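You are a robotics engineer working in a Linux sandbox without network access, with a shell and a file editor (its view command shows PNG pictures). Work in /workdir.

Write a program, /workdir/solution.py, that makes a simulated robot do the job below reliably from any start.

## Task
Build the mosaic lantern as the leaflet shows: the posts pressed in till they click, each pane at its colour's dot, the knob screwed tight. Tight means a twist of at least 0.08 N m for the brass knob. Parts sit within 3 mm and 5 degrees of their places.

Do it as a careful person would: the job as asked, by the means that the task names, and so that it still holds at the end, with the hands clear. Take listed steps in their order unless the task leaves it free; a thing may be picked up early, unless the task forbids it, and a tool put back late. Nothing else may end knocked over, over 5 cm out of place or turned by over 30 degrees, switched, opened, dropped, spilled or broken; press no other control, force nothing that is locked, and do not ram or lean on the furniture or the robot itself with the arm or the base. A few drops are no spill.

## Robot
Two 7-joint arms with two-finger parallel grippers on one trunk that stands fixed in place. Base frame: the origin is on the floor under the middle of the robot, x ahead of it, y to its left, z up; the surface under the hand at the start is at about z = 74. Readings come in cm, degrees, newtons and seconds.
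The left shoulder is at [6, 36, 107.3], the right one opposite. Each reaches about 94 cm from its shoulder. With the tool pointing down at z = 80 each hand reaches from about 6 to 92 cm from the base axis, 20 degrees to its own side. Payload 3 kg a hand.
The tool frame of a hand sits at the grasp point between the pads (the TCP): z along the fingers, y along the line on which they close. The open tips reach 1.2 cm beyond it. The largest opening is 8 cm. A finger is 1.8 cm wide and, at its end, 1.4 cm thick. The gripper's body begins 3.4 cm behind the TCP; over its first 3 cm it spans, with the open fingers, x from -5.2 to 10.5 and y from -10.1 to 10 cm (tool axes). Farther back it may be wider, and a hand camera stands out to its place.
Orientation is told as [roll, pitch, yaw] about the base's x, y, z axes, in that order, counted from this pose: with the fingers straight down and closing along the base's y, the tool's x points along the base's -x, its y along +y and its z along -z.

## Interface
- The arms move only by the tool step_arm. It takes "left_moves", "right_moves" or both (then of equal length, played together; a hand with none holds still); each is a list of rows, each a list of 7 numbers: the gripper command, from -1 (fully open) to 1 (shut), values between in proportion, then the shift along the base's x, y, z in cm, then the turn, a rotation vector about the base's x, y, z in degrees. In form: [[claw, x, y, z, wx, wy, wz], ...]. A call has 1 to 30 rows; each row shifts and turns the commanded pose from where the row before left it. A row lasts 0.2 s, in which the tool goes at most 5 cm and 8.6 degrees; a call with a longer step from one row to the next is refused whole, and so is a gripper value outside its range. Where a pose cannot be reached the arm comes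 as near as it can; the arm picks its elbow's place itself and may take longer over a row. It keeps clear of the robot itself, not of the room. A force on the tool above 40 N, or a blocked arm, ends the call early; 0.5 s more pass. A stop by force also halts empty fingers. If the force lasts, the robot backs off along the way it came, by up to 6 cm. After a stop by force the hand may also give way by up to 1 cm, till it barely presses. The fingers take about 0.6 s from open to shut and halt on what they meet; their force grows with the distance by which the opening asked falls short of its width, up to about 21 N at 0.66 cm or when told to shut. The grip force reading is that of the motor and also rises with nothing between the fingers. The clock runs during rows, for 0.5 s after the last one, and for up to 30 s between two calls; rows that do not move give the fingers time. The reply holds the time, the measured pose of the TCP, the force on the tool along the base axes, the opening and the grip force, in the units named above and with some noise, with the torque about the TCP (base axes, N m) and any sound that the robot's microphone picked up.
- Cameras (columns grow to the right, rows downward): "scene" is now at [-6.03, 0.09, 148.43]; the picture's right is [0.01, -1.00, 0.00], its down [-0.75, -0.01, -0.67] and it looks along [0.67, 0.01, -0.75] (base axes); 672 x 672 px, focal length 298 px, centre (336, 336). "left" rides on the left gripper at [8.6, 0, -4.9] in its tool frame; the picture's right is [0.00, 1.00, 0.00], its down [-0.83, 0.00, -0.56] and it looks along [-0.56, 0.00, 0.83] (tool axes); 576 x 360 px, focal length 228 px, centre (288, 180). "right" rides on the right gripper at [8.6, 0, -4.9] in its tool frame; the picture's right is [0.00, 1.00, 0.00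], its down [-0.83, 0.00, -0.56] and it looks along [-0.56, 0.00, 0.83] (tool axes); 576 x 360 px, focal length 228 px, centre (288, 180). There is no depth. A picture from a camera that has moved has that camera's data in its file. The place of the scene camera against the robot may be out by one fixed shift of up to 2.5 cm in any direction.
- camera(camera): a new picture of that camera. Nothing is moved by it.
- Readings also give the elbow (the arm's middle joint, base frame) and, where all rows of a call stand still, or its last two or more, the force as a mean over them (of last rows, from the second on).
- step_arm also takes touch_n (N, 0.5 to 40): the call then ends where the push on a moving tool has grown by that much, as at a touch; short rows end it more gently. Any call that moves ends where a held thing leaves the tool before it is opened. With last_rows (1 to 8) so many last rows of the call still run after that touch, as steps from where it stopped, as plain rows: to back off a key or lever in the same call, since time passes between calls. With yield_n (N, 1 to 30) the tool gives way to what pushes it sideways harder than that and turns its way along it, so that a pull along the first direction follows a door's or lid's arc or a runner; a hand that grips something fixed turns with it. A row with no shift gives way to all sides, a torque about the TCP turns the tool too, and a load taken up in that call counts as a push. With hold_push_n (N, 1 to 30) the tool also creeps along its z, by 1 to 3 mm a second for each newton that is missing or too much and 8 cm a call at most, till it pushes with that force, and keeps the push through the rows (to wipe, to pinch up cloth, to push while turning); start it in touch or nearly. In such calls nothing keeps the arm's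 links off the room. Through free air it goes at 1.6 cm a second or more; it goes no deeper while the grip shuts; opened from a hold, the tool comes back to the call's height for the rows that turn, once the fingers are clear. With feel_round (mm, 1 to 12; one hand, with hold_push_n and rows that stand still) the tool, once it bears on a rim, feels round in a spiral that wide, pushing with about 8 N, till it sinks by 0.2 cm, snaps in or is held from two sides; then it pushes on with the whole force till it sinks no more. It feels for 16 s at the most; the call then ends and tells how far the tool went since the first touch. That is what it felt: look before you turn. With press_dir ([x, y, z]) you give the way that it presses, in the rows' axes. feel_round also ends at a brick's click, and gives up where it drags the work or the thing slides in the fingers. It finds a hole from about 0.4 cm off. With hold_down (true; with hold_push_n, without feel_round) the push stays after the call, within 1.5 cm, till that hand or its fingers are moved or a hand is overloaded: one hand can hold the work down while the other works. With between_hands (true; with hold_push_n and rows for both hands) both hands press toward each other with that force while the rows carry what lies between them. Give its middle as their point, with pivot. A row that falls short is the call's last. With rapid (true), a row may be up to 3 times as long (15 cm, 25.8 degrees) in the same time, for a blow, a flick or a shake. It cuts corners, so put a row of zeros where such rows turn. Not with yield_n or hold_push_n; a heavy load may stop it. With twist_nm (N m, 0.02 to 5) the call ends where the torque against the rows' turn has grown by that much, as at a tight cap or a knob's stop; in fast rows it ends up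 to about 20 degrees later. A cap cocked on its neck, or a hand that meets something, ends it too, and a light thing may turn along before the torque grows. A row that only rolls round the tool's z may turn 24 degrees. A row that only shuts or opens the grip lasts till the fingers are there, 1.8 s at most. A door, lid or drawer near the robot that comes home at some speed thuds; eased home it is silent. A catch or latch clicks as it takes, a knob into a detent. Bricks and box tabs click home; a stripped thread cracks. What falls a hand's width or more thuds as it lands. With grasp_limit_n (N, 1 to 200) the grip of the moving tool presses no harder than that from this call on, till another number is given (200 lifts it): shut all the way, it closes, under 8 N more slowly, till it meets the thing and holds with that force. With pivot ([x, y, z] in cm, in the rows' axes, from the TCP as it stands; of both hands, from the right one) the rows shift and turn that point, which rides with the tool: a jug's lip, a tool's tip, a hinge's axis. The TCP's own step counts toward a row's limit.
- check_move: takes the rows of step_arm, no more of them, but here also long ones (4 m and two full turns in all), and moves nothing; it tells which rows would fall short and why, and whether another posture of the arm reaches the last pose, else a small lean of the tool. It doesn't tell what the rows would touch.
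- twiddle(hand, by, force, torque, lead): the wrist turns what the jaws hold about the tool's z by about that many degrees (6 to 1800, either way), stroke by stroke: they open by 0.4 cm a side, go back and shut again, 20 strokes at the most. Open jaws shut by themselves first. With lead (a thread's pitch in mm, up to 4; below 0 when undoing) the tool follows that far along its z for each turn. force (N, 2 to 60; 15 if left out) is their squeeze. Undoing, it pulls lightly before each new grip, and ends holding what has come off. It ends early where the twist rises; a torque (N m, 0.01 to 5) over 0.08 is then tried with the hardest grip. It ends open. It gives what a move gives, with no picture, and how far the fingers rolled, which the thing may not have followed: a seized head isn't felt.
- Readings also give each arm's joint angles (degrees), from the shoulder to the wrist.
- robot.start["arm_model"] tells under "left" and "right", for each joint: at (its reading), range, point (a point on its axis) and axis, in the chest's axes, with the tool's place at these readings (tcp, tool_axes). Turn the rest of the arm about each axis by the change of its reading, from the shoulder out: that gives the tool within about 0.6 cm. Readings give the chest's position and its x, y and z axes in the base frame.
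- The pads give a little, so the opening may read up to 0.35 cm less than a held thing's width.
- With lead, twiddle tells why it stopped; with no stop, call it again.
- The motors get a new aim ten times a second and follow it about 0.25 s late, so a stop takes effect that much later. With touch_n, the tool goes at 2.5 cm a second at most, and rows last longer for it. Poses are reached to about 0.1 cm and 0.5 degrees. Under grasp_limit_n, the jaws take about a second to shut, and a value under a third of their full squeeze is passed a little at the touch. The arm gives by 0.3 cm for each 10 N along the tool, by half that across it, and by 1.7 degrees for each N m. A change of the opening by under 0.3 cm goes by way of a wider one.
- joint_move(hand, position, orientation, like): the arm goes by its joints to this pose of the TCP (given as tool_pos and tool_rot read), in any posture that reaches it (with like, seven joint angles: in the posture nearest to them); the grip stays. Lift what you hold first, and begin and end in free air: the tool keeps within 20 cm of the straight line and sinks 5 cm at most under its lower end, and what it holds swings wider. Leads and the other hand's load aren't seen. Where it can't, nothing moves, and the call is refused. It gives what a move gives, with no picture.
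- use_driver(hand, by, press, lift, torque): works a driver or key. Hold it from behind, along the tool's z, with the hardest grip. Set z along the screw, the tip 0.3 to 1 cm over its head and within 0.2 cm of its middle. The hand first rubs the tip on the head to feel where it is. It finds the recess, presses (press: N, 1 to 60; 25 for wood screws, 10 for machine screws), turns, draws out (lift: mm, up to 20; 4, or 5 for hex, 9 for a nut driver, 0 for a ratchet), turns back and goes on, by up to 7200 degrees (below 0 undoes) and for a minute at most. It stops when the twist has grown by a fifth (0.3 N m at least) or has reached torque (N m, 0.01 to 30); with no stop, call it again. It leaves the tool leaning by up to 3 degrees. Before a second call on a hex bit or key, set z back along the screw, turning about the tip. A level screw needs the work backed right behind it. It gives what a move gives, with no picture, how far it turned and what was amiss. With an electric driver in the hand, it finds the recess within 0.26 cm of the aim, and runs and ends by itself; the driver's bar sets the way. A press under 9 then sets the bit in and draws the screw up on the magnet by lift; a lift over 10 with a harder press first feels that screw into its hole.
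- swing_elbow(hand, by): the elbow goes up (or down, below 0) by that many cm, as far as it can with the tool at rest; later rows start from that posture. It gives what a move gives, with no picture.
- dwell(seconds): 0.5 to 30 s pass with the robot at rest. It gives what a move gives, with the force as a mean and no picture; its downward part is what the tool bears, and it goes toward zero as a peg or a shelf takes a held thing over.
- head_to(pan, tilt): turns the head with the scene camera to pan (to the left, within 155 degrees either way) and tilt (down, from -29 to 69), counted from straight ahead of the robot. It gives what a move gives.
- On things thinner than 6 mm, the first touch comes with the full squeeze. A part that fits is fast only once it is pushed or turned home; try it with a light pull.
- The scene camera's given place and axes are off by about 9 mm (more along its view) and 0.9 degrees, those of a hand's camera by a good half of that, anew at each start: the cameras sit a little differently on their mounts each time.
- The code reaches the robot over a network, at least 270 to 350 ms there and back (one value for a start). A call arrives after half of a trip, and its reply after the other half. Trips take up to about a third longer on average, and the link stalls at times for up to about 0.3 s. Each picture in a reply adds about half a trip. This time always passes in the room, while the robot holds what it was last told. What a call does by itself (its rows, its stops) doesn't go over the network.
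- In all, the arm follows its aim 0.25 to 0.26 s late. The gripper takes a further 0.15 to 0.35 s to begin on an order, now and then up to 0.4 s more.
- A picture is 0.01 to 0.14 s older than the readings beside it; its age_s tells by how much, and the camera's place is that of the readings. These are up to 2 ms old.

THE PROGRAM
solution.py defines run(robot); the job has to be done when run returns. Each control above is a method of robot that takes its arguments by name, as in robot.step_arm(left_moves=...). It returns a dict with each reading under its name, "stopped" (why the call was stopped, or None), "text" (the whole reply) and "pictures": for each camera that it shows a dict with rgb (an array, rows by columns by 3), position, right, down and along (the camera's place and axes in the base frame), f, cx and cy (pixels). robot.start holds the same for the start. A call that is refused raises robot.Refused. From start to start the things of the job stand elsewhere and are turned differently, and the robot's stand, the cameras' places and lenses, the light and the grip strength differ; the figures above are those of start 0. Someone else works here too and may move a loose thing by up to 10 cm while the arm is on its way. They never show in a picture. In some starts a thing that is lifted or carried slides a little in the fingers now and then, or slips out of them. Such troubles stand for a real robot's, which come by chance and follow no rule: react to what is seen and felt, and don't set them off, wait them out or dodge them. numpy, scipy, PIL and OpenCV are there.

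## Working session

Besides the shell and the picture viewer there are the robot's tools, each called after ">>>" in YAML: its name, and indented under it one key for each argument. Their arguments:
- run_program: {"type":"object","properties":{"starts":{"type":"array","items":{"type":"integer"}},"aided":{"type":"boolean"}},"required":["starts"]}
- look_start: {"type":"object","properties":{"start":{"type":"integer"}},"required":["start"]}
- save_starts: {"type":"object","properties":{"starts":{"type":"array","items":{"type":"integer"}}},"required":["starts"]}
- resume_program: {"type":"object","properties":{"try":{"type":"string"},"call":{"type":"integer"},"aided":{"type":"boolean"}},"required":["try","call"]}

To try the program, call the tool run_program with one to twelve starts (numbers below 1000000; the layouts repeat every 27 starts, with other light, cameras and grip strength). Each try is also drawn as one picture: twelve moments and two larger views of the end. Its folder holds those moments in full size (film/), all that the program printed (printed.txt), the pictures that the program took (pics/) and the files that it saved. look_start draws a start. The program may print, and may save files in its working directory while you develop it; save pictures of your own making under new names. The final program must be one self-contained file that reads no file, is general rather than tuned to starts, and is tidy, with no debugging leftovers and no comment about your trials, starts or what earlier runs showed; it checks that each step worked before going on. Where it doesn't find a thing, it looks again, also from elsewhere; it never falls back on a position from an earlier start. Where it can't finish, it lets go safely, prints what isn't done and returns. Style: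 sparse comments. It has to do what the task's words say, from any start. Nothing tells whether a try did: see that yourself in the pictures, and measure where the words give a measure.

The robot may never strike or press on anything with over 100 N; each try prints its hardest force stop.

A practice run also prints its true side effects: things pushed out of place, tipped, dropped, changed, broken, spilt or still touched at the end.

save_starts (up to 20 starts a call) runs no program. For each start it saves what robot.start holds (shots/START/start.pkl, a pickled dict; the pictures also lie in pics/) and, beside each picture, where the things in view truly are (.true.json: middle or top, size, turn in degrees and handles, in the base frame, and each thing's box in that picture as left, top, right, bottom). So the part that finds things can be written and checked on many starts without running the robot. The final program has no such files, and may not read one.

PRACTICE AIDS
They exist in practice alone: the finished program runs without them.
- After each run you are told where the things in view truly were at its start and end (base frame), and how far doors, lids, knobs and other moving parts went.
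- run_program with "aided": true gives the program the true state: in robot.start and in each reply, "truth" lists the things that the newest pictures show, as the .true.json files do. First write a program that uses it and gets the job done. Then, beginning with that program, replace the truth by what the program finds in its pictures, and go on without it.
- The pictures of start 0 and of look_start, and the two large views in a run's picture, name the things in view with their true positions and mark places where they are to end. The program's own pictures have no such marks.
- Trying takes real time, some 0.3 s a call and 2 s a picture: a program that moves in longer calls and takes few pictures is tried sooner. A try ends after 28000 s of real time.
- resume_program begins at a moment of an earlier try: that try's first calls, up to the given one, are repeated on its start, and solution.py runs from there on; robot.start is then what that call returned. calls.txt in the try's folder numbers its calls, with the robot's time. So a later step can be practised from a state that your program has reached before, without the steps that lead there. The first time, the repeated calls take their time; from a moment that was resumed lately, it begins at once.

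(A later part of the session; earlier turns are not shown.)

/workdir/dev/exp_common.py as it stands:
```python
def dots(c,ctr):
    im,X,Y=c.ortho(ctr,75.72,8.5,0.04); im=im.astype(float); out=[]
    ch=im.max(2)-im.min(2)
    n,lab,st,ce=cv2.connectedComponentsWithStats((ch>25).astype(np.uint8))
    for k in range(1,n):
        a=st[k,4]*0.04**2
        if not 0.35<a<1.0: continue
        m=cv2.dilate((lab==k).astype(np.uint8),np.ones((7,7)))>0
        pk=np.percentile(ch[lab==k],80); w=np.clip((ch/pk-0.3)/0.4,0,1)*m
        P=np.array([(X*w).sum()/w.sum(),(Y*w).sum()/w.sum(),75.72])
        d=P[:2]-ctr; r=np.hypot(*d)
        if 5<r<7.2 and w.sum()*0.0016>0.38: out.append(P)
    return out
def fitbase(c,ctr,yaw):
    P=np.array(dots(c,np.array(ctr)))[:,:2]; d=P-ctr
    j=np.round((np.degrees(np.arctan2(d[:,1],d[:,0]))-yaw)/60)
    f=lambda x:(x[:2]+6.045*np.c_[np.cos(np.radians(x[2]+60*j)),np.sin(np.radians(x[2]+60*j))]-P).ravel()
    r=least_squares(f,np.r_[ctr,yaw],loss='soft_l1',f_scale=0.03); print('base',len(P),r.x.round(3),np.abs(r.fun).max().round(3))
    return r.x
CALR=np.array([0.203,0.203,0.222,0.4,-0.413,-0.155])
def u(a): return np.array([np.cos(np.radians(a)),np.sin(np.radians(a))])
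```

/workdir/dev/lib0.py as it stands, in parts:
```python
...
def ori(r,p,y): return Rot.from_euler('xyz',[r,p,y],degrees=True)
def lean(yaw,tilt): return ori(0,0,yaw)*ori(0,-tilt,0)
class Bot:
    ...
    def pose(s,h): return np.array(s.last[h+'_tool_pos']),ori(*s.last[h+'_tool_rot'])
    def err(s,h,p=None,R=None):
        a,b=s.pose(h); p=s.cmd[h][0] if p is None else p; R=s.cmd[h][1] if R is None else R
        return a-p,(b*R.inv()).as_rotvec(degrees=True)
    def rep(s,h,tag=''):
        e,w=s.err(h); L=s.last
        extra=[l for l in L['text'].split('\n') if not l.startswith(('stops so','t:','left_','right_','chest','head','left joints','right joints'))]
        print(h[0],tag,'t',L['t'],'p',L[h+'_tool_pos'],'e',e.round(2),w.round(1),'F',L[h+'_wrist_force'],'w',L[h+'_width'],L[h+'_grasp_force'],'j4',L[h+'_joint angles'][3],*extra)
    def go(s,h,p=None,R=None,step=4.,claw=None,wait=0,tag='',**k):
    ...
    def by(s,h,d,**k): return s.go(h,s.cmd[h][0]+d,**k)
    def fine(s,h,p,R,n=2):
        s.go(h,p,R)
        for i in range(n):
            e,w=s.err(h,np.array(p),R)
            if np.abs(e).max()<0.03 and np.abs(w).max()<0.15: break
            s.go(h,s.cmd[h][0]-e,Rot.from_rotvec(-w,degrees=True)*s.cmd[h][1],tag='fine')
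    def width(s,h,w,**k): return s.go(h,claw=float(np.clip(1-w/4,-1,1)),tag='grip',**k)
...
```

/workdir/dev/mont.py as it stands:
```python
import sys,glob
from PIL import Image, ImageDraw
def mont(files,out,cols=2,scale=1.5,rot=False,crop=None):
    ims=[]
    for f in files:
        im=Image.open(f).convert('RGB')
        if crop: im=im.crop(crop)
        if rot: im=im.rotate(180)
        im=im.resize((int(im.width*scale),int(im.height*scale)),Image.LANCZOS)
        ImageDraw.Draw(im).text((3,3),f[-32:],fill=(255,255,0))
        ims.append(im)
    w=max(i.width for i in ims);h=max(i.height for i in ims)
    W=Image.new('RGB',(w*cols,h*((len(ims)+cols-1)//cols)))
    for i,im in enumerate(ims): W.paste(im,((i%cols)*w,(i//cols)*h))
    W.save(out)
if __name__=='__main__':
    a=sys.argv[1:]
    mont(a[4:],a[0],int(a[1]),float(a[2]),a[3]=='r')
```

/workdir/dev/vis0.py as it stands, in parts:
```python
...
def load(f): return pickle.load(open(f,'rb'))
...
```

View /workdir/pics/a.png

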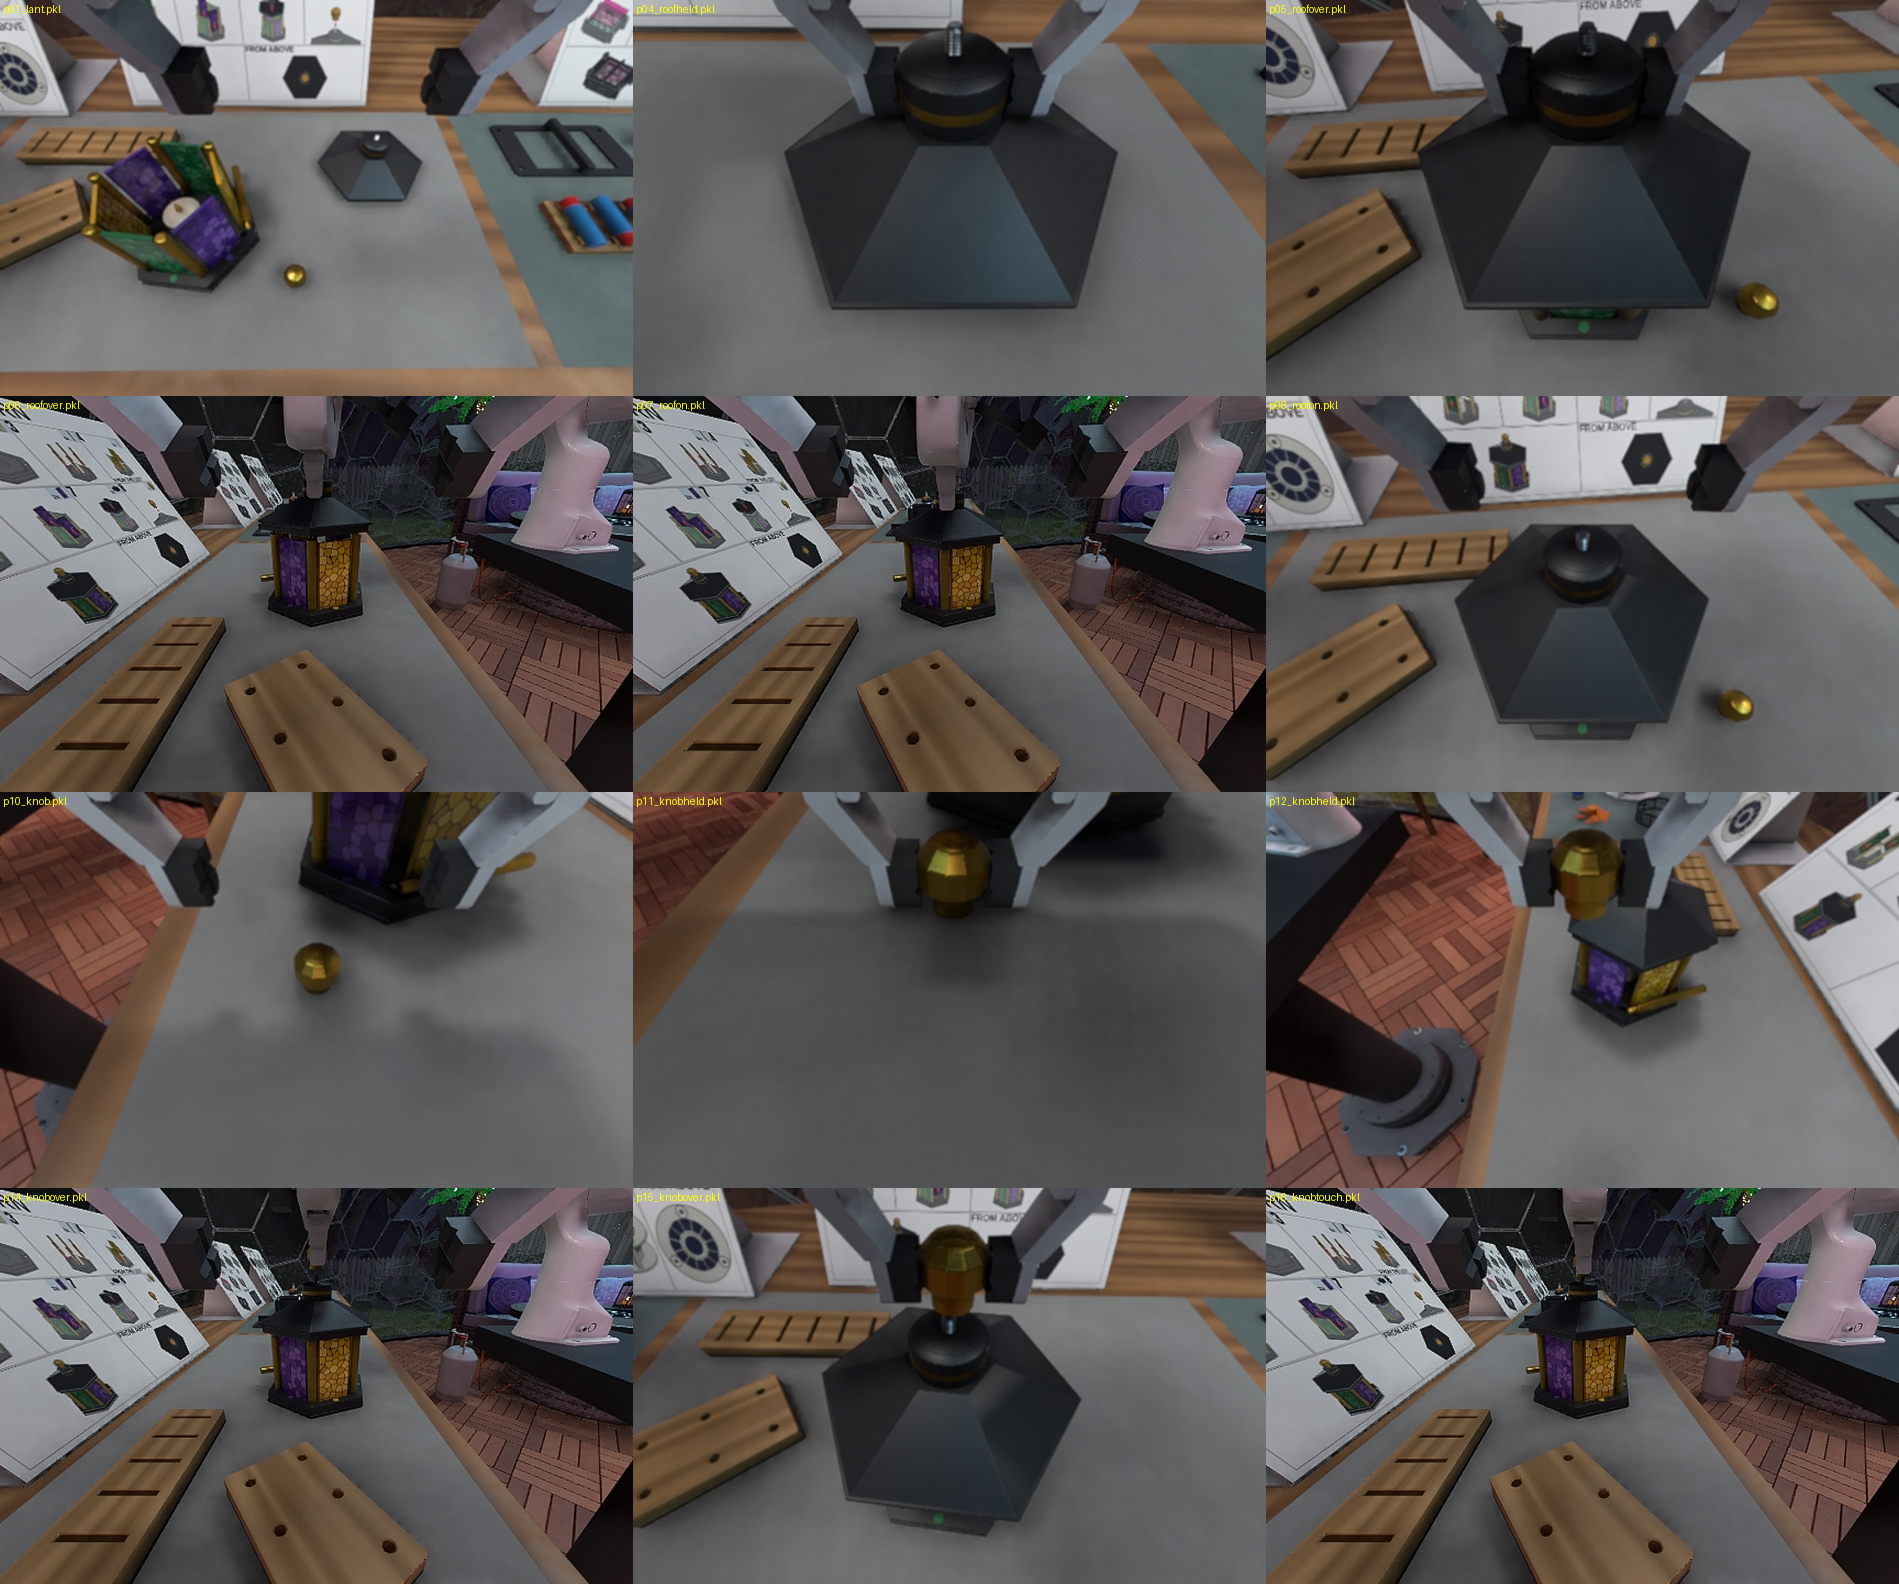

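```bash
cd /workdir; tail -1 runs/009_start0/calls.txt; sed -i 's/s.cmd={h:s.pose(h) for h in(.left.,.right.)}/if "left_tool_pos" not in s.last: s.last=robot.dwell(seconds=0.5)\n        s.cmd={h:s.pose(h) for h in("left","right")}/' dev/lib0.py; cat dev/lib0.py dev/vis0.py dev/exp_common.py > solution.py; cat >> solution.py <<'E'
def run(robot):
    b=Bot(robot); b.claw={'left':-1,'right':1}
    def tr():
        r=robot.camera(camera='left'); print([(t['name'],t['centre'],t['yaw']) for t in r['truth'] if t['name'] in('brass knob','lantern roof','lantern base')])
    for i in range(2):
        b.last=robot.twiddle(hand='right',by=720 if i==0 else 90,force=15,torque=0.12,lead=1.0)
        b.rep('right'); print(b.last['stopped'],b.last['right_torque'],b.last['right_tool_rot'],[k for k in b.last if not k.startswith(('left','right'))]); tr()
    b.cmd['right']=b.pose('right')
    b.width('right',0,wait=4); print(b.last['right_torque'])
    for i in range(6):
        b.go('right',R=ori(0,0,-1)*b.cmd['right'][1],wait=6); print(b.last['right_torque'],b.last['right_tool_rot'])
    tr()
    b.width('right',5); b.by('right',[0,0,6]); tr()
E
```

```text
407 729.1 s camera
```

>>> resume_program:
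  try: "runs/009_start0"
  call: 407
  aided: true

```text
start 0: the program ran to its end; ended at 800 s after 15 calls; force stops 0; side effects: none; picture: runs/010_start0/film.png
truly, at the start (base frame, cm): lantern base middle [74.0, -8.1, 74.9], turned -100.0 degrees; pillar candle middle [64.9, -31.8, 77.3], turned 14.0 degrees; lantern roof middle [79.4, -25.4, 77.2], turned -90.0 degrees; yellow mosaic pane middle [82.9, 21.3, 79.4], turned 0.0 degrees; green mosaic pane middle [82.9, 24.9, 79.4], turned 0.0 degrees; purple mosaic pane middle [82.9, 17.7, 79.4], turned 0.0 degrees; yellow mosaic pane middle [82.9, 10.5, 79.4], turned 0.0 degrees; green mosaic pane middle [82.9, 6.9, 79.4], turned 0.0 degrees; purple mosaic pane middle [82.9, 14.1, 79.4], turned 0.0 degrees; brass knob middle [62.4, -15.0, 75.3], turned 48.0 degrees; brass post middle [63.8, 21.9, 79.8], turned -54.0 degrees; brass post middle [66.7, 17.9, 79.8], turned -54.0 degrees; brass post middle [69.6, 13.8, 79.8], turned -54.0 degrees; brass post middle [67.8, 24.8, 79.8], turned -54.0 degrees; brass post middle [70.7, 20.8, 79.8], turned -54.0 degrees; brass post middle [73.7, 16.7, 79.8], turned -54.0 degrees
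truly, at the end (base frame, cm): lantern base middle [68.1, -2.7, 74.9], turned -97.0 degrees; lantern roof middle [68.1, -2.7, 87.4], turned -99.0 degrees; yellow mosaic pane middle [66.1, 2.1, 79.6], turned 23.0 degrees; purple mosaic pane middle [71.2, 1.5, 79.6], turned -37.0 degrees; green mosaic pane middle [62.9, -2.0, 79.6], turned -97.0 degrees; purple mosaic pane middle [65.0, -6.8, 79.6], turned -37.0 degrees; brass knob middle [68.1, -2.7, 91.2], turned -45.0 degrees; brass post middle [63.3, 0.9, 79.9], turned -56.0 degrees; brass post middle [62.6, -5.0, 79.9], turned -55.0 degrees; brass post middle [68.8, 3.3, 79.9], turned -55.0 degrees; brass post middle [73.6, -0.3, 79.9], turned -55.0 degrees; brass post middle [72.5, -7.7, 76.3], turned -72.0 degrees; post holder middle [68.7, 19.3, 74.9], turned -54.0 degrees; pane holder middle [82.9, 15.9, 74.9], turned -90.0 degrees; fan rotor middle [64.9, 46.7, 75.0], turned -90.0 degrees; insect screen middle [80.9, 45.6, 75.4], turned -90.0 degrees
the twist at the wrist rose to the torque asked for
the twist at the wrist rose to the torque asked for [0.03, -0.01, -0.01] [1.1, -0.5, 58.5] ['stopped', 'text', 't', 'chest position', 'chest axes', 'head pan, tilt', 'stops so far', 'fingers rolled', 'strokes', 'truth', 'pictures']
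[('lantern base', [68.1, -2.7, 74.9], -97.0), ('lantern roof', [68.1, -2.7, 87.4], -96.0), ('brass knob', [68.1, -2.7, 91.2], -42.0)]
r  t 779.2 p [68.11, -2.77, 91.66] e [-0.03 -0.04  0.02] [ 0.7 -0.8 49.6] F [0.2, 0.2, -0.6] w 3.77 0.1 j4 88.5 fingers rolled: 2.0 strokes: 2 stopped: the twist at the wrist rose to the torque asked for
the twist at the wrist rose to the torque asked for [0.0, 0.02, 0.0] [1.1, -0.5, 49.2] ['stopped', 'text', 't', 'chest position', 'chest axes', 'head pan, tilt', 'stops so far', 'fingers rolled', 'strokes', 'truth', 'pictures']
[('lantern base', [68.1, -2.7, 74.9], -97.0), ('lantern roof', [68.1, -2.7, 87.4], -95.0), ('brass knob', [68.1, -2.7, 91.2], -41.0)]
r grip t 782.0 p [68.11, -2.77, 91.66] e [0. 0. 0.] [0. 0. 0.] F [-0.2, 0.0, -0.5] w 2.46 20.9 j4 88.5
[0.02, 0.01, 0.0]
r  t 784.2 p [68.11, -2.77, 91.66] e [0. 0. 0.] [-0.  0.  0.] F [-0.5, 0.4, 0.2] w 2.46 21.0 j4 88.5
[0.01, 0.01, -0.02] [1.1, -0.5, 48.2]
r  t 786.5 p [68.01, -2.79, 91.65] e [-0.1  -0.02 -0.01] [ 0.  -0.  -0.2] F [-0.5, -0.4, 0.6] w 2.46 20.2 j4 88.8
[-0.01, 0.01, -0.02] [1.1, -0.5, 47.0]
r  t 788.8 p [68.06, -2.76, 91.66] e [-0.05  0.01  0.  ] [ 0.  -0.  -0.2] F [-0.3, -0.3, 0.6] w 2.46 20.8 j4 88.6
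[0.0, 0.01, 0.03] [1.1, -0.5, 46.0]
r  t 791.1 p [68.05, -2.76, 91.66] e [-0.06  0.01  0.  ] [ 0.   0.  -0.1] F [-0.9, -0.2, -0.3] w 2.46 21.1 j4 88.6
[0.01, -0.01, 0.08] [1.1, -0.5, 45.1]
r  t 793.4 p [68.06, -2.75, 91.66] e [-0.05  0.02  0.  ] [-0.1 -0.1  0.2] F [0.5, 0.2, -0.2] w 2.46 21.4 j4 88.7
[-0.04, -0.05, 0.13] [1.0, -0.5, 44.4]
r  t 795.7 p [68.06, -2.73, 91.67] e [-0.05  0.04  0.01] [-0.1  0.1 -0.2] F [0.4, -2.2, 0.0] w 2.46 20.8 j4 88.4
[-0.05, -0.1, 0.09] [1.1, -0.3, 43.0]
[('lantern base', [68.1, -2.7, 74.9], -97.0), ('lantern roof', [68.1, -2.7, 87.4], -99.0), ('brass knob', [68.1, -2.7, 91.2], -46.0)]
r grip t 797.8 p [68.04, -2.71, 91.66] e [-0.07  0.06  0.  ] [ 0.4  0.2 -0.2] F [0.9, -0.3, 0.4] w 5.04 0.0 j4 88.7
r  t 799.1 p [68.02, -2.73, 97.62] e [-0.09  0.04 -0.04] [ 0.4  0.2 -0.3] F [0.7, -0.4, -0.9] w 5.04 0.0 j4 86.5
[('lantern base', [68.1, -2.7, 74.9], -97.0), ('lantern roof', [68.1, -2.7, 87.4], -99.0), ('brass knob', [68.1, -2.7, 91.2], -45.0)]
```

```bash
cd /workdir; grep camera runs/007_start0/calls.txt | awk '$1>89' | head -20 | tr '\n' ';'; grep -n "stops so" runs/007_start0/printed.txt | head -1 | cut -c1-60; cat dev/lib0.py dev/vis0.py dev/exp_common.py > solution.py; cat >> solution.py <<'E'
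import io,contextlib
def run(robot):
    b=Bot(robot); b.claw={'left':1,'right':-1}
    B=np.array([68.087,-2.677,-6.42])
    Q=lambda: contextlib.redirect_stdout(io.StringIO())
    def tr(n):
        r=robot.camera(camera='left'); p=b.pose('left')[0]
        print('   ',[(t['centre'],t['tilt'],t['yaw']) for t in r['truth'] if (n in t['name'] and np.hypot(*(p-t['centre'])[:2])<1.5) or 'base' in t['name']])
    def feel(n,f,w):
        b.last=robot.step_arm(left_moves=[[1,0,0,0,0,0,0]]*3,hold_push_n=f,feel_round=w,press_dir=[0,0,-1]); b.rep('left','feel'); b.cmd['left']=b.pose('left'); tr(n)
    H=B[:2]+6*u(B[2]+270); R=lean(0,10)
    with Q(): b.fine('left',[*(H+[0.25,0.2]),85.4],R)
    b.go('left',b.cmd['left'][0]-[0,0,1],step=0.15,touch_n=3); tr('post')
    feel('post',12,4)
    with Q():
        b.width('left',3.0); b.by('left',[0,0,7])
        p=(73.7,16.7); R=lean(0,0)
        b.go('left',[*p,92],R); b.fine('left',[*p,83.8],R); b.width('left',0); b.by('left',[0,0,13],step=2)
        H=B[:2]+6*u(B[2]+330); b.go('left',[*H,97]); b.fine('left',[*(H+[-0.3,0.1]),85.4],R)
    b.go('left',b.cmd['left'][0]-[0,0,1],step=0.15,touch_n=3); tr('post')
    feel('post',12,4)
    with Q(): b.width('left',3.0); b.by('left',[0,0,7])
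    panes=[((82.9,21.3),5,120,30,(0.25,0)),((82.9,10.5),8,300,30,(0,0.25)),((82.9,24.9),0,0,-90,(-0.2,0.2)),((82.9,6.9),10,180,-90,(0,0))]
    for i,(p,tilt,a,yaw,off) in enumerate(panes):
        R=lean(0,tilt)
        with Q():
            b.go('left',[*b.cmd['left'][0][:2],94])
            b.go('left',[*p,91],R); b.width('left',2.0)
            b.fine('left',[*p,83.5],R)
        b.width('left',0)
        with Q():
            b.by('left',[0,0,2],step=0.5); b.by('left',[-3,0,12],step=2)
            H=B[:2]+5.2*u(B[2]+a)+off[0]*u(B[2]+yaw)+off[1]*u(B[2]+yaw+90); R=lean(B[2]+yaw,tilt)
            b.go('left',[*H,97.5],R); b.fine('left',[*H,96],R)
            b.go('left',b.cmd['left'][0]-[0,0,9],step=1,touch_n=4,tag='pane')
            b.fine('left',[*H,85.3],R)
        b.go('left',b.cmd['left'][0]-[0,0,2],step=0.15,touch_n=3,tag='pane'); tr('pane')
        feel('pane',8,4)
        with Q(): b.width('left',2.0); b.by('left',[0,0,7])
E
```

```text
98 154.8 s camera;103 161.3 s camera;104 161.8 s camera;116 180.1 s camera;121 186.1 s camera;133 204.2 s camera;138 210.7 s camera;150 229.2 s camera;155 235.9 s camera;167 255.3 s camera;172 261.8 s camera;179 273.4 s camera;184 279.1 s camera;187 283.7 s camera;192 289.7 s camera;193 290.3 s camera;198 299.1 s camera;202 304.2 s camera;206 309.1 s camera;211 314.9 s camera;5:l post t 265.2 p [72.97, -6.3, 83.85] e [-0.05 -0.09  0.57
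```

>>> resume_program:
  try: "runs/007_start0"
  call: 154
  aided: true

```text
start 0: the program ran to its end; ended at 482 s after 116 calls; force stops 2, the hardest at 50 N; side effects: none; picture: runs/011_start0/film.png
truly, at the start (base frame, cm): lantern base middle [74.0, -8.1, 74.9], turned -100.0 degrees; pillar candle middle [64.9, -31.8, 77.3], turned 14.0 degrees; lantern roof middle [79.4, -25.4, 77.2], turned -90.0 degrees; yellow mosaic pane middle [82.9, 21.3, 79.4], turned 0.0 degrees; green mosaic pane middle [82.9, 24.9, 79.4], turned 0.0 degrees; purple mosaic pane middle [82.9, 17.7, 79.4], turned 0.0 degrees; yellow mosaic pane middle [82.9, 10.5, 79.4], turned 0.0 degrees; green mosaic pane middle [82.9, 6.9, 79.4], turned 0.0 degrees; purple mosaic pane middle [82.9, 14.1, 79.4], turned 0.0 degrees; brass knob middle [62.4, -15.0, 75.3], turned 48.0 degrees; brass post middle [63.8, 21.9, 79.8], turned -54.0 degrees; brass post middle [66.7, 17.9, 79.8], turned -54.0 degrees; brass post middle [69.6, 13.8, 79.8], turned -54.0 degrees; brass post middle [67.8, 24.8, 79.8], turned -54.0 degrees; brass post middle [70.7, 20.8, 79.8], turned -54.0 degrees; brass post middle [73.7, 16.7, 79.8], turned -54.0 degrees
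truly, at the end (base frame, cm): lantern base middle [67.3, -2.3, 74.9], turned -96.0 degrees; pillar candle middle [67.4, -2.4, 77.9], turned 14.0 degrees; lantern roof middle [79.4, -25.4, 77.2], turned -90.0 degrees; yellow mosaic pane middle [65.4, 2.1, 79.6], turned 24.0 degrees; green mosaic pane middle [74.1, -2.0, 79.0], turned -95.0 degrees; purple mosaic pane middle [82.9, 17.7, 79.4], turned 0.0 degrees; yellow mosaic pane middle [69.3, -6.7, 79.6], turned 24.0 degrees; green mosaic pane middle [63.1, -2.1, 80.8], turned -96.0 degrees; purple mosaic pane middle [82.9, 13.9, 79.4], turned 0.0 degrees; brass knob middle [62.4, -15.0, 75.3], turned 48.0 degrees; brass post middle [62.5, 1.2, 79.9], turned -54.0 degrees; brass post middle [61.9, -4.8, 79.9], turned -54.0 degrees; brass post middle [67.9, 3.6, 79.9], turned -54.0 degrees; brass post middle [72.8, 0.1, 79.9], turned -54.0 degrees; brass post middle [66.7, -8.3, 79.9], turned -50.0 degrees; brass post middle [72.2, -5.8, 79.9], turned -46.0 degrees
left tool went since the first touch: [-0.09, -0.22, -1.17] stopped in row 3 (left hand): it sank and bears again, or is held from two sides; the commanded pose is now the measured one
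    [([68.2, -2.7, 74.9], 0, -98.0), ([66.3, 2.0, 79.6], 2, 23.0)]
l grip t 338.9 p [82.98, 10.48, 83.45] e [0.26 0.02 0.01] [-0.1 -0.2 -0.1] F [-0.5, 2.0, -0.2] w 0.38 21.2 j4 55.2
l pane t 358.0 p [70.18, -7.28, 84.84] e [ 0.08 -0.01  1.52] [ 0.  -0.   0.2] F [0.7, 0.1, 0.5] w 0.38 20.5 j4 68.6 stopped in row 6 (left hand): the force on the tool changed by as much as was asked; the commanded pose now lies on the row's line, as far along as the tool got
    [([68.2, -2.7, 74.9], 0, -98.0), ([70.1, -7.3, 80.8], 0, 24.0)]
l feel t 377.4 p [70.2, -6.83, 83.58] e [ 0.02  0.45 -1.26] [-0.6 -0.4 -2.6] F [-0.2, 2.6, 5.5] w 0.43 20.8 j4 70.9 the left tool went since the first touch: [0.01, 0.59, -0.06]
    [([68.1, -2.7, 74.9], 0, -100.0), ([70.0, -7.2, 79.7], 6, 21.0)]
l grip t 392.1 p [82.8, 24.88, 83.56] e [-0.12 -0.08 -0.32] [ 0.8 -0.  -0.3] F [0.1, 1.1, -0.2] w 0.36 21.7 j4 61.1
l pane t 412.9 p [73.54, -3.02, 83.66] e [0.06 0.06 0.36] [ 0.1 -0.3 -0.3] F [2.7, 0.2, -1.2] w 0.36 21.2 j4 58.1 stopped in row 13 (left hand): the force on the tool changed by as much as was asked; the commanded pose now lies on the row's line, as far along as the tool got
    [([67.6, -2.5, 74.9], 0, -97.0), ([73.5, -3.0, 81.7], 18, -97.0)]
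l feel t 425.7 p [74.19, -3.48, 81.96] e [ 0.65 -0.46 -1.7 ] [0.9 1.1 2.1] F [0.7, 0.3, 0.6] w 0.36 20.9 j4 48.9 the left tool went since the first touch: [0.63, -0.34, -1.18] stopped in row 3 (left hand): it sank and bears again, or is held from two sides; the commanded pose is now the measured one
    [([67.3, -2.3, 74.9], 0, -96.0), ([74.2, -3.4, 80.0], 18, -95.0)]
l grip t 439.8 p [82.81, 6.83, 83.54] e [ 0.02  0.07 -0.25] [ 0.1 -0.3  0. ] F [-0.1, 0.5, 0.0] w 0.35 21.1 j4 51.2
l pane t 460.4 p [62.99, -2.1, 84.95] e [0.   0.15 1.68] [-0.3 -0.1  0.3] F [0.1, 0.5, -0.8] w 0.35 20.6 j4 99.0 stopped in row 5 (left hand): the force on the tool changed by as much as was asked; the commanded pose now lies on the row's line, as far along as the tool got
    [([67.3, -2.3, 74.9], 0, -96.0), ([63.0, -2.2, 80.8], 0, -96.0)]
l feel t 478.5 p [63.12, -2.03, 84.87] e [ 0.13  0.07 -0.08] [-0.1 -0.1 -0.1] F [-0.3, -2.3, 9.5] w 0.35 21.6 j4 98.9 the left tool went since the first touch: [0.07, 0.06, -0.06]
    [([67.3, -2.3, 74.9], 0, -96.0), ([63.1, -2.1, 80.8], 0, -96.0)]
```

```bash
cd /workdir; cat runs/011_start0/printed.txt | sed 's/the force on the tool changed.*/TOUCH/' | cut -c1-420 | head -8
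```

```text
l  t 239.2 p [67.65, -8.42, 85.25] e [-0.13 -0.06  0.91] [ 0.3  0.  -0.1] F [-0.3, 0.9, -1.1] w 1.05 21.0 j4 79.0 stopped in row 3 (left hand): TOUCH
    [([68.1, -2.6, 74.9], 0, -97.0), ([67.7, -8.4, 81.2], 0, -54.0)]
l feel t 252.0 p [67.35, -8.61, 83.72] e [-0.3  -0.19 -1.53] [-0.9 -0.6  1.8] F [0.4, 0.4, 0.6] w 1.05 20.7 j4 79.9 the left tool went since the first touch: [-0.35, -0.1, -1.25] heard: snap stopped in row 3 (left hand): it sank and bears again, or is held from two sides; the commanded pose is now the measured one
    [([68.1, -2.7, 74.9], 0, -97.0), ([67.4, -8.6, 79.9], 0, -51.0)]
l  t 272.9 p [72.61, -6.1, 84.9] e [ 0.06 -0.    0.5 ] [ 0.  -0.1  0.1] F [0.2, -0.7, -0.4] w 1.01 21.3 j4 54.2 stopped in row 4 (left hand): TOUCH
    [([68.1, -2.7, 74.9], 0, -97.0), ([72.6, -6.1, 81.0], 0, -54.0)]
l feel t 285.3 p [72.86, -6.37, 83.58] e [ 0.25 -0.27 -1.32] [ 0.5 -0.1  0.1] F [0.7, 0.9, 0.7] w 1.01 21.0 j4 50.6 the left tool went since the first touch: [0.25, -0.23, -1.26] heard: snap stopped in row 3 (left hand): it sank and bears again, or is held from two sides; the commanded pose is now the measured one
    [([68.1, -2.7, 74.9], 0, -97.0), ([72.9, -6.4, 79.9], 0, -53.0)]
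```

```bash
cd /workdir; cat dev/lib0.py > solution.py; cat >> solution.py <<'E'
import io,contextlib
def run(robot):
    b=Bot(robot); log=[]
    Q=lambda: contextlib.redirect_stdout(io.StringIO())
    def m(tag,d,**k):
        with Q(): b.by('left',d,**k)
        e,w=b.err('left'); log.append((tag,*d,*e,*w,*b.last['left_joint angles'],b.last['t']))
    with Q(): b.go('left',[68,5,100],lean(-30,8))
    for i in range(10): m('z.5',[0,0,-0.5])
    for i in range(4): m('zero',[0,0,0],wait=5)
    for i in range(8): m('z.02',[0,0,-0.02])
    for i in range(8): m('x.03',[0.03,0,0])
    for i in range(8): m('y.03',[0,0.03,0])
    for i in range(8): m('y-.03',[0,-0.03,0])
    for i in range(6):
        m('up',[0,0,1.0],step=0.2); m('down',[0,0,-1.0],step=0.2,touch_n=6)
    for i in range(6):
        m('upw',[0,0,0.3],wait=4); m('downw',[0,0,-0.3],wait=4)
    for i in range(6):
        m('x5',[5,0,0]); m('x-5',[-5,0,0])
    pickle.dump(log,open('log.pkl','wb'))
E
```

```text
(no output)
```

>>> run_program:
  starts: [0]
  aided: true

```text
start 0: the program ran to its end; ended at 120 s after 83 calls; force stops 0; side effects: none; picture: runs/012_start0/film.png
truly, at the start (base frame, cm): lantern base middle [74.0, -8.1, 74.9], turned -100.0 degrees; pillar candle middle [64.9, -31.8, 77.3], turned 14.0 degrees; lantern roof middle [79.4, -25.4, 77.2], turned -90.0 degrees; yellow mosaic pane middle [82.9, 21.3, 79.4], turned 0.0 degrees; green mosaic pane middle [82.9, 24.9, 79.4], turned 0.0 degrees; purple mosaic pane middle [82.9, 17.7, 79.4], turned 0.0 degrees; yellow mosaic pane middle [82.9, 10.5, 79.4], turned 0.0 degrees; green mosaic pane middle [82.9, 6.9, 79.4], turned 0.0 degrees; purple mosaic pane middle [82.9, 14.1, 79.4], turned 0.0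 degrees; brass knob middle [62.4, -15.0, 75.3], turned 48.0 degrees; brass post middle [63.8, 21.9, 79.8], turned -54.0 degrees; brass post middle [66.7, 17.9, 79.8], turned -54.0 degrees; brass post middle [69.6, 13.8, 79.8], turned -54.0 degrees; brass post middle [67.8, 24.8, 79.8], turned -54.0 degrees; brass post middle [70.7, 20.8, 79.8], turned -54.0 degrees; brass post middle [73.7, 16.7, 79.8], turned -54.0 degrees
truly, at the end (base frame, cm): lantern base middle [74.0, -8.1, 74.9], turned -100.0 degrees; pillar candle middle [64.9, -31.8, 77.3], turned 14.0 degrees; lantern roof middle [79.4, -25.4, 77.2], turned -90.0 degrees; yellow mosaic pane middle [82.9, 21.3, 79.4], turned 0.0 degrees; green mosaic pane middle [82.9, 24.9, 79.4], turned 0.0 degrees; purple mosaic pane middle [82.9, 17.7, 79.4], turned 0.0 degrees; yellow mosaic pane middle [82.9, 10.5, 79.4], turned 0.0 degrees; green mosaic pane middle [82.9, 6.9, 79.4], turned 0.0 degrees; purple mosaic pane middle [82.9, 14.1, 79.4], turned 0.0 degrees; brass knob middle [62.4, -15.0, 75.3], turned 48.0 degrees; brass post middle [63.8, 21.9, 79.8], turned -54.0 degrees; brass post middle [66.7, 17.9, 79.8], turned -54.0 degrees; brass post middle [69.6, 13.8, 79.8], turned -54.0 degrees; brass post middle [67.8, 24.8, 79.8], turned -54.0 degrees; brass post middle [70.7, 20.8, 79.8], turned -54.0 degrees; brass post middle [73.7, 16.7, 79.8], turned -54.0 degrees
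```

```bash
cd /workdir; python3 -c "
import pickle
L=pickle.load(open('runs/012_start0/log.pkl','rb'))
for l in L: print('%-6s'%l[0],' '.join('%3d'%round(100*v) for v in l[4:7]),'|',' '.join('%2d'%round(10*v) for v in l[7:10]),'|',' '.join('%.1f'%v for v in l[10:17]) if l[0] in('z.02','y.03') else '')
"
```

```text
z.5      1  -4  15 |  0  0 -1 | 
z.5      2  -4  18 |  0  0 -1 | 
z.5     -5   2   9 | -1 -1 -1 | 
z.5     -5  -4   1 |  0  0 -1 | 
z.5      8   6   9 |  0  0 -1 | 
z.5      0  11   7 | -1 -1 -1 | 
z.5      0  11   2 |  0  0 -1 | 
z.5     -1  -2   8 |  0  0 -1 | 
z.5      0  -4  13 | -1 -1 -1 | 
z.5      1  -1  -1 |  0  0 -1 | 
zero     1  -1   2 |  0  0 -1 | 
zero     1   0   2 |  0  0 -1 | 
zero     1  -1   2 |  0  0 -1 | 
zero     1  -1   2 |  0  0 -1 | 
z.02     3  -2  -7 |  0  0 -1 | 15.7 29.1 12.3 99.1 -7.7 44.6 1.0
z.02     3  -3  -4 |  0  0 -1 | 15.7 29.0 12.3 99.1 -7.7 44.6 1.0
z.02     3  -3  -2 |  0  0 -1 | 15.7 29.0 12.3 99.1 -7.7 44.6 1.0
z.02     3  -3   0 |  0  0 -1 | 15.7 29.0 12.3 99.1 -7.7 44.6 1.0
z.02    -8   9   4 | -1 -1 -1 | 15.6 28.8 12.3 99.5 -7.6 44.4 1.0
z.02    -6   4   2 |  0  0 -1 | 15.6 28.9 12.3 99.4 -7.6 44.5 1.0
z.02    -6   4   4 |  0  0 -1 | 15.6 28.9 12.3 99.4 -7.6 44.5 1.0
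z.02    -6   4   6 |  0  0 -1 | 15.6 28.9 12.3 99.4 -7.6 44.5 1.0
x.03     4  13   7 |  0  0 -1 | 
x.03    -1   4   5 |  0  0 -1 | 
x.03    -4   4   5 |  0  0 -1 | 
x.03    -7   4   5 |  0  0 -1 | 
x.03   -10   5   5 |  0  0 -1 | 
x.03   -13   4  -4 |  0  0 -1 | 
x.03    -7   4  -5 |  0  0 -1 | 
x.03     1   6  -3 |  0  0 -1 | 
y.03     1   1   7 |  0  0 -1 | 15.6 29.4 12.2 98.7 -7.7 44.7 0.9
y.03     1   9   6 |  0  0 -1 | 15.5 29.3 12.2 98.8 -7.6 44.7 0.8
y.03     1  15   4 |  0  0 -1 | 15.4 29.2 12.2 98.9 -7.6 44.6 0.7
y.03     1  12   5 |  0  0 -1 | 15.4 29.2 12.2 98.9 -7.6 44.6 0.7
y.03     1   9   4 |  0  0 -1 | 15.4 29.2 12.2 98.9 -7.6 44.6 0.7
y.03     1   6   4 |  0  0 -1 | 15.4 29.2 12.2 98.9 -7.6 44.6 0.7
y.03     1   2  -6 |  0  0 -1 | 15.5 29.3 12.2 98.9 -7.6 44.5 0.7
y.03     1  -1  -5 |  0  0 -1 | 15.5 29.3 12.2 98.9 -7.6 44.5 0.7
y-.03    1   2  -6 |  0  0 -1 | 
y-.03   -1  -7   4 |  0  0 -1 | 
y-.03   -1  -3   4 |  0  0 -1 | 
y-.03   -1   0   4 |  0  0 -1 | 
y-.03    1  -6   5 |  0  0 -1 | 
y-.03    1  -3   5 |  0  0 -1 | 
y-.03    2   1  -5 |  0  0 -1 | 
y-.03    1   2   6 |  0  0 -1 | 
up      -2  -1   1 |  0  0 -1 | 
down    12  -1  -4 |  0  0 -1 | 
up       6   1   9 |  0  0 -1 | 
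down     8   2   4 |  0  0 -1 | 
up       7   8  -8 |  0  0 -1 | 
down     3   6  -1 |  0  0 -1 | 
up      -5   6   8 |  0  0 -1 | 
down     4   8   9 |  0  0 -1 | 
up       1   7   1 |  0  0 -1 | 
down     3   7 -13 |  0  0 -1 | 
up       1   7 -12 |  0  0 -1 | 
down    -4   9  -8 |  0  0 -1 | 
upw      6  10  -7 |  0  0 -1 | 
downw    6   9   0 |  0  0 -1 | 
upw      5  -1 -11 |  0  0 -1 | 
downw   -5   0  -8 |  0  0 -1 | 
upw     -4   1  -7 |  0  0 -1 | 
downw   -4   1  -7 |  0  0 -1 | 
upw     -5  -1  -8 |  0  0 -1 | 
downw   -4  -1  -9 |  0  0 -1 | 
upw     -5   0 -10 |  0  0 -1 | 
downw   -6   5  -5 |  0  0 -1 | 
upw     -6  15   2 |  0  0 -1 | 
downw   -5  16  -2 |  0  0 -1 | 
x5       2  11 -10 |  1  1 -1 | 
x-5     -9  13  -7 |  0 -2 -1 | 
x5     -10  18  14 |  1  1 -1 | 
x-5     -1  11  10 |  0 -1  0 | 
x5      -4  -1  -5 |  0  1 -1 | 
x-5    -13   3 -17 |  0 -1 -1 | 
x5      -1   0 -10 |  0  1 -1 | 
x-5     14   4  -9 |  0  0 -1 | 
x5      11  15   3 |  0  1 -1 | 
x-5     17   3  -2 | -1 -1 -1 | 
x5      22   6  -1 |  1  1 -1 | 
x-5     10  19  20 |  0  0 -1 | 
```

```bash
cd /workdir
python3 - <<'E'
from PIL import Image
import numpy as np
L=[]
for s in range(40):
    for c in('left','right'):
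        a=np.array(Image.open(f'/workdir/shots/{s}/pics/000_{c}.png').convert('RGB')).astype(float)
        m=np.median(a[40:200].reshape(-1,3),0); g=a.mean(2); L.append((s,c,m,np.abs(np.diff(g,axis=1)).mean()/g.mean()))
key=[lambda l:l[2].sum(),lambda l:-l[2].sum(),lambda l:l[2][0]/l[2][2],lambda l:-l[2][0]/l[2][2],lambda l:l[3],lambda l:-l[3]]
ch=[]
for k in key: ch+=[l for l in sorted([l for l in L if not(l[0] in(3,15,23) and l[1]=='left')],key=k)[:2]]
for l in ch: print(l)
import sys; sys.path.insert(0,'/workdir/dev')
from mont import mont
mont([f'/workdir/shots/{l[0]}/pics/000_{l[1]}.png' for l in ch],'/workdir/pics/a.png',3,1.0,True)
E
```

```text
(11, 'left', array([87., 59., 47.]), np.float64(0.03371928979434555))
(5, 'left', array([86., 62., 49.]), np.float64(0.05680271225665023))
(5, 'right', array([127., 121., 117.]), np.float64(0.031053959271835654))
(16, 'right', array([118., 118., 118.]), np.float64(0.0309589710987003))
(23, 'right', array([ 89., 102., 101.]), np.float64(0.02765833351458254))
(24, 'right', array([ 93., 104., 105.]), np.float64(0.027637047075596576))
(33, 'left', array([97., 65., 50.]), np.float64(0.053524342827529124))
(14, 'right', array([97., 65., 51.]), np.float64(0.05621546928316489))
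(1, 'right', array([ 93., 101., 103.]), np.float64(0.02749897716341686))
(24, 'right', array([ 93., 104., 105.]), np.float64(0.027637047075596576))
(12, 'left', array([83., 73., 58.]), np.float64(0.0771546847523439))
(20, 'left', array([83., 64., 52.]), np.float64(0.07641625084791367))
```

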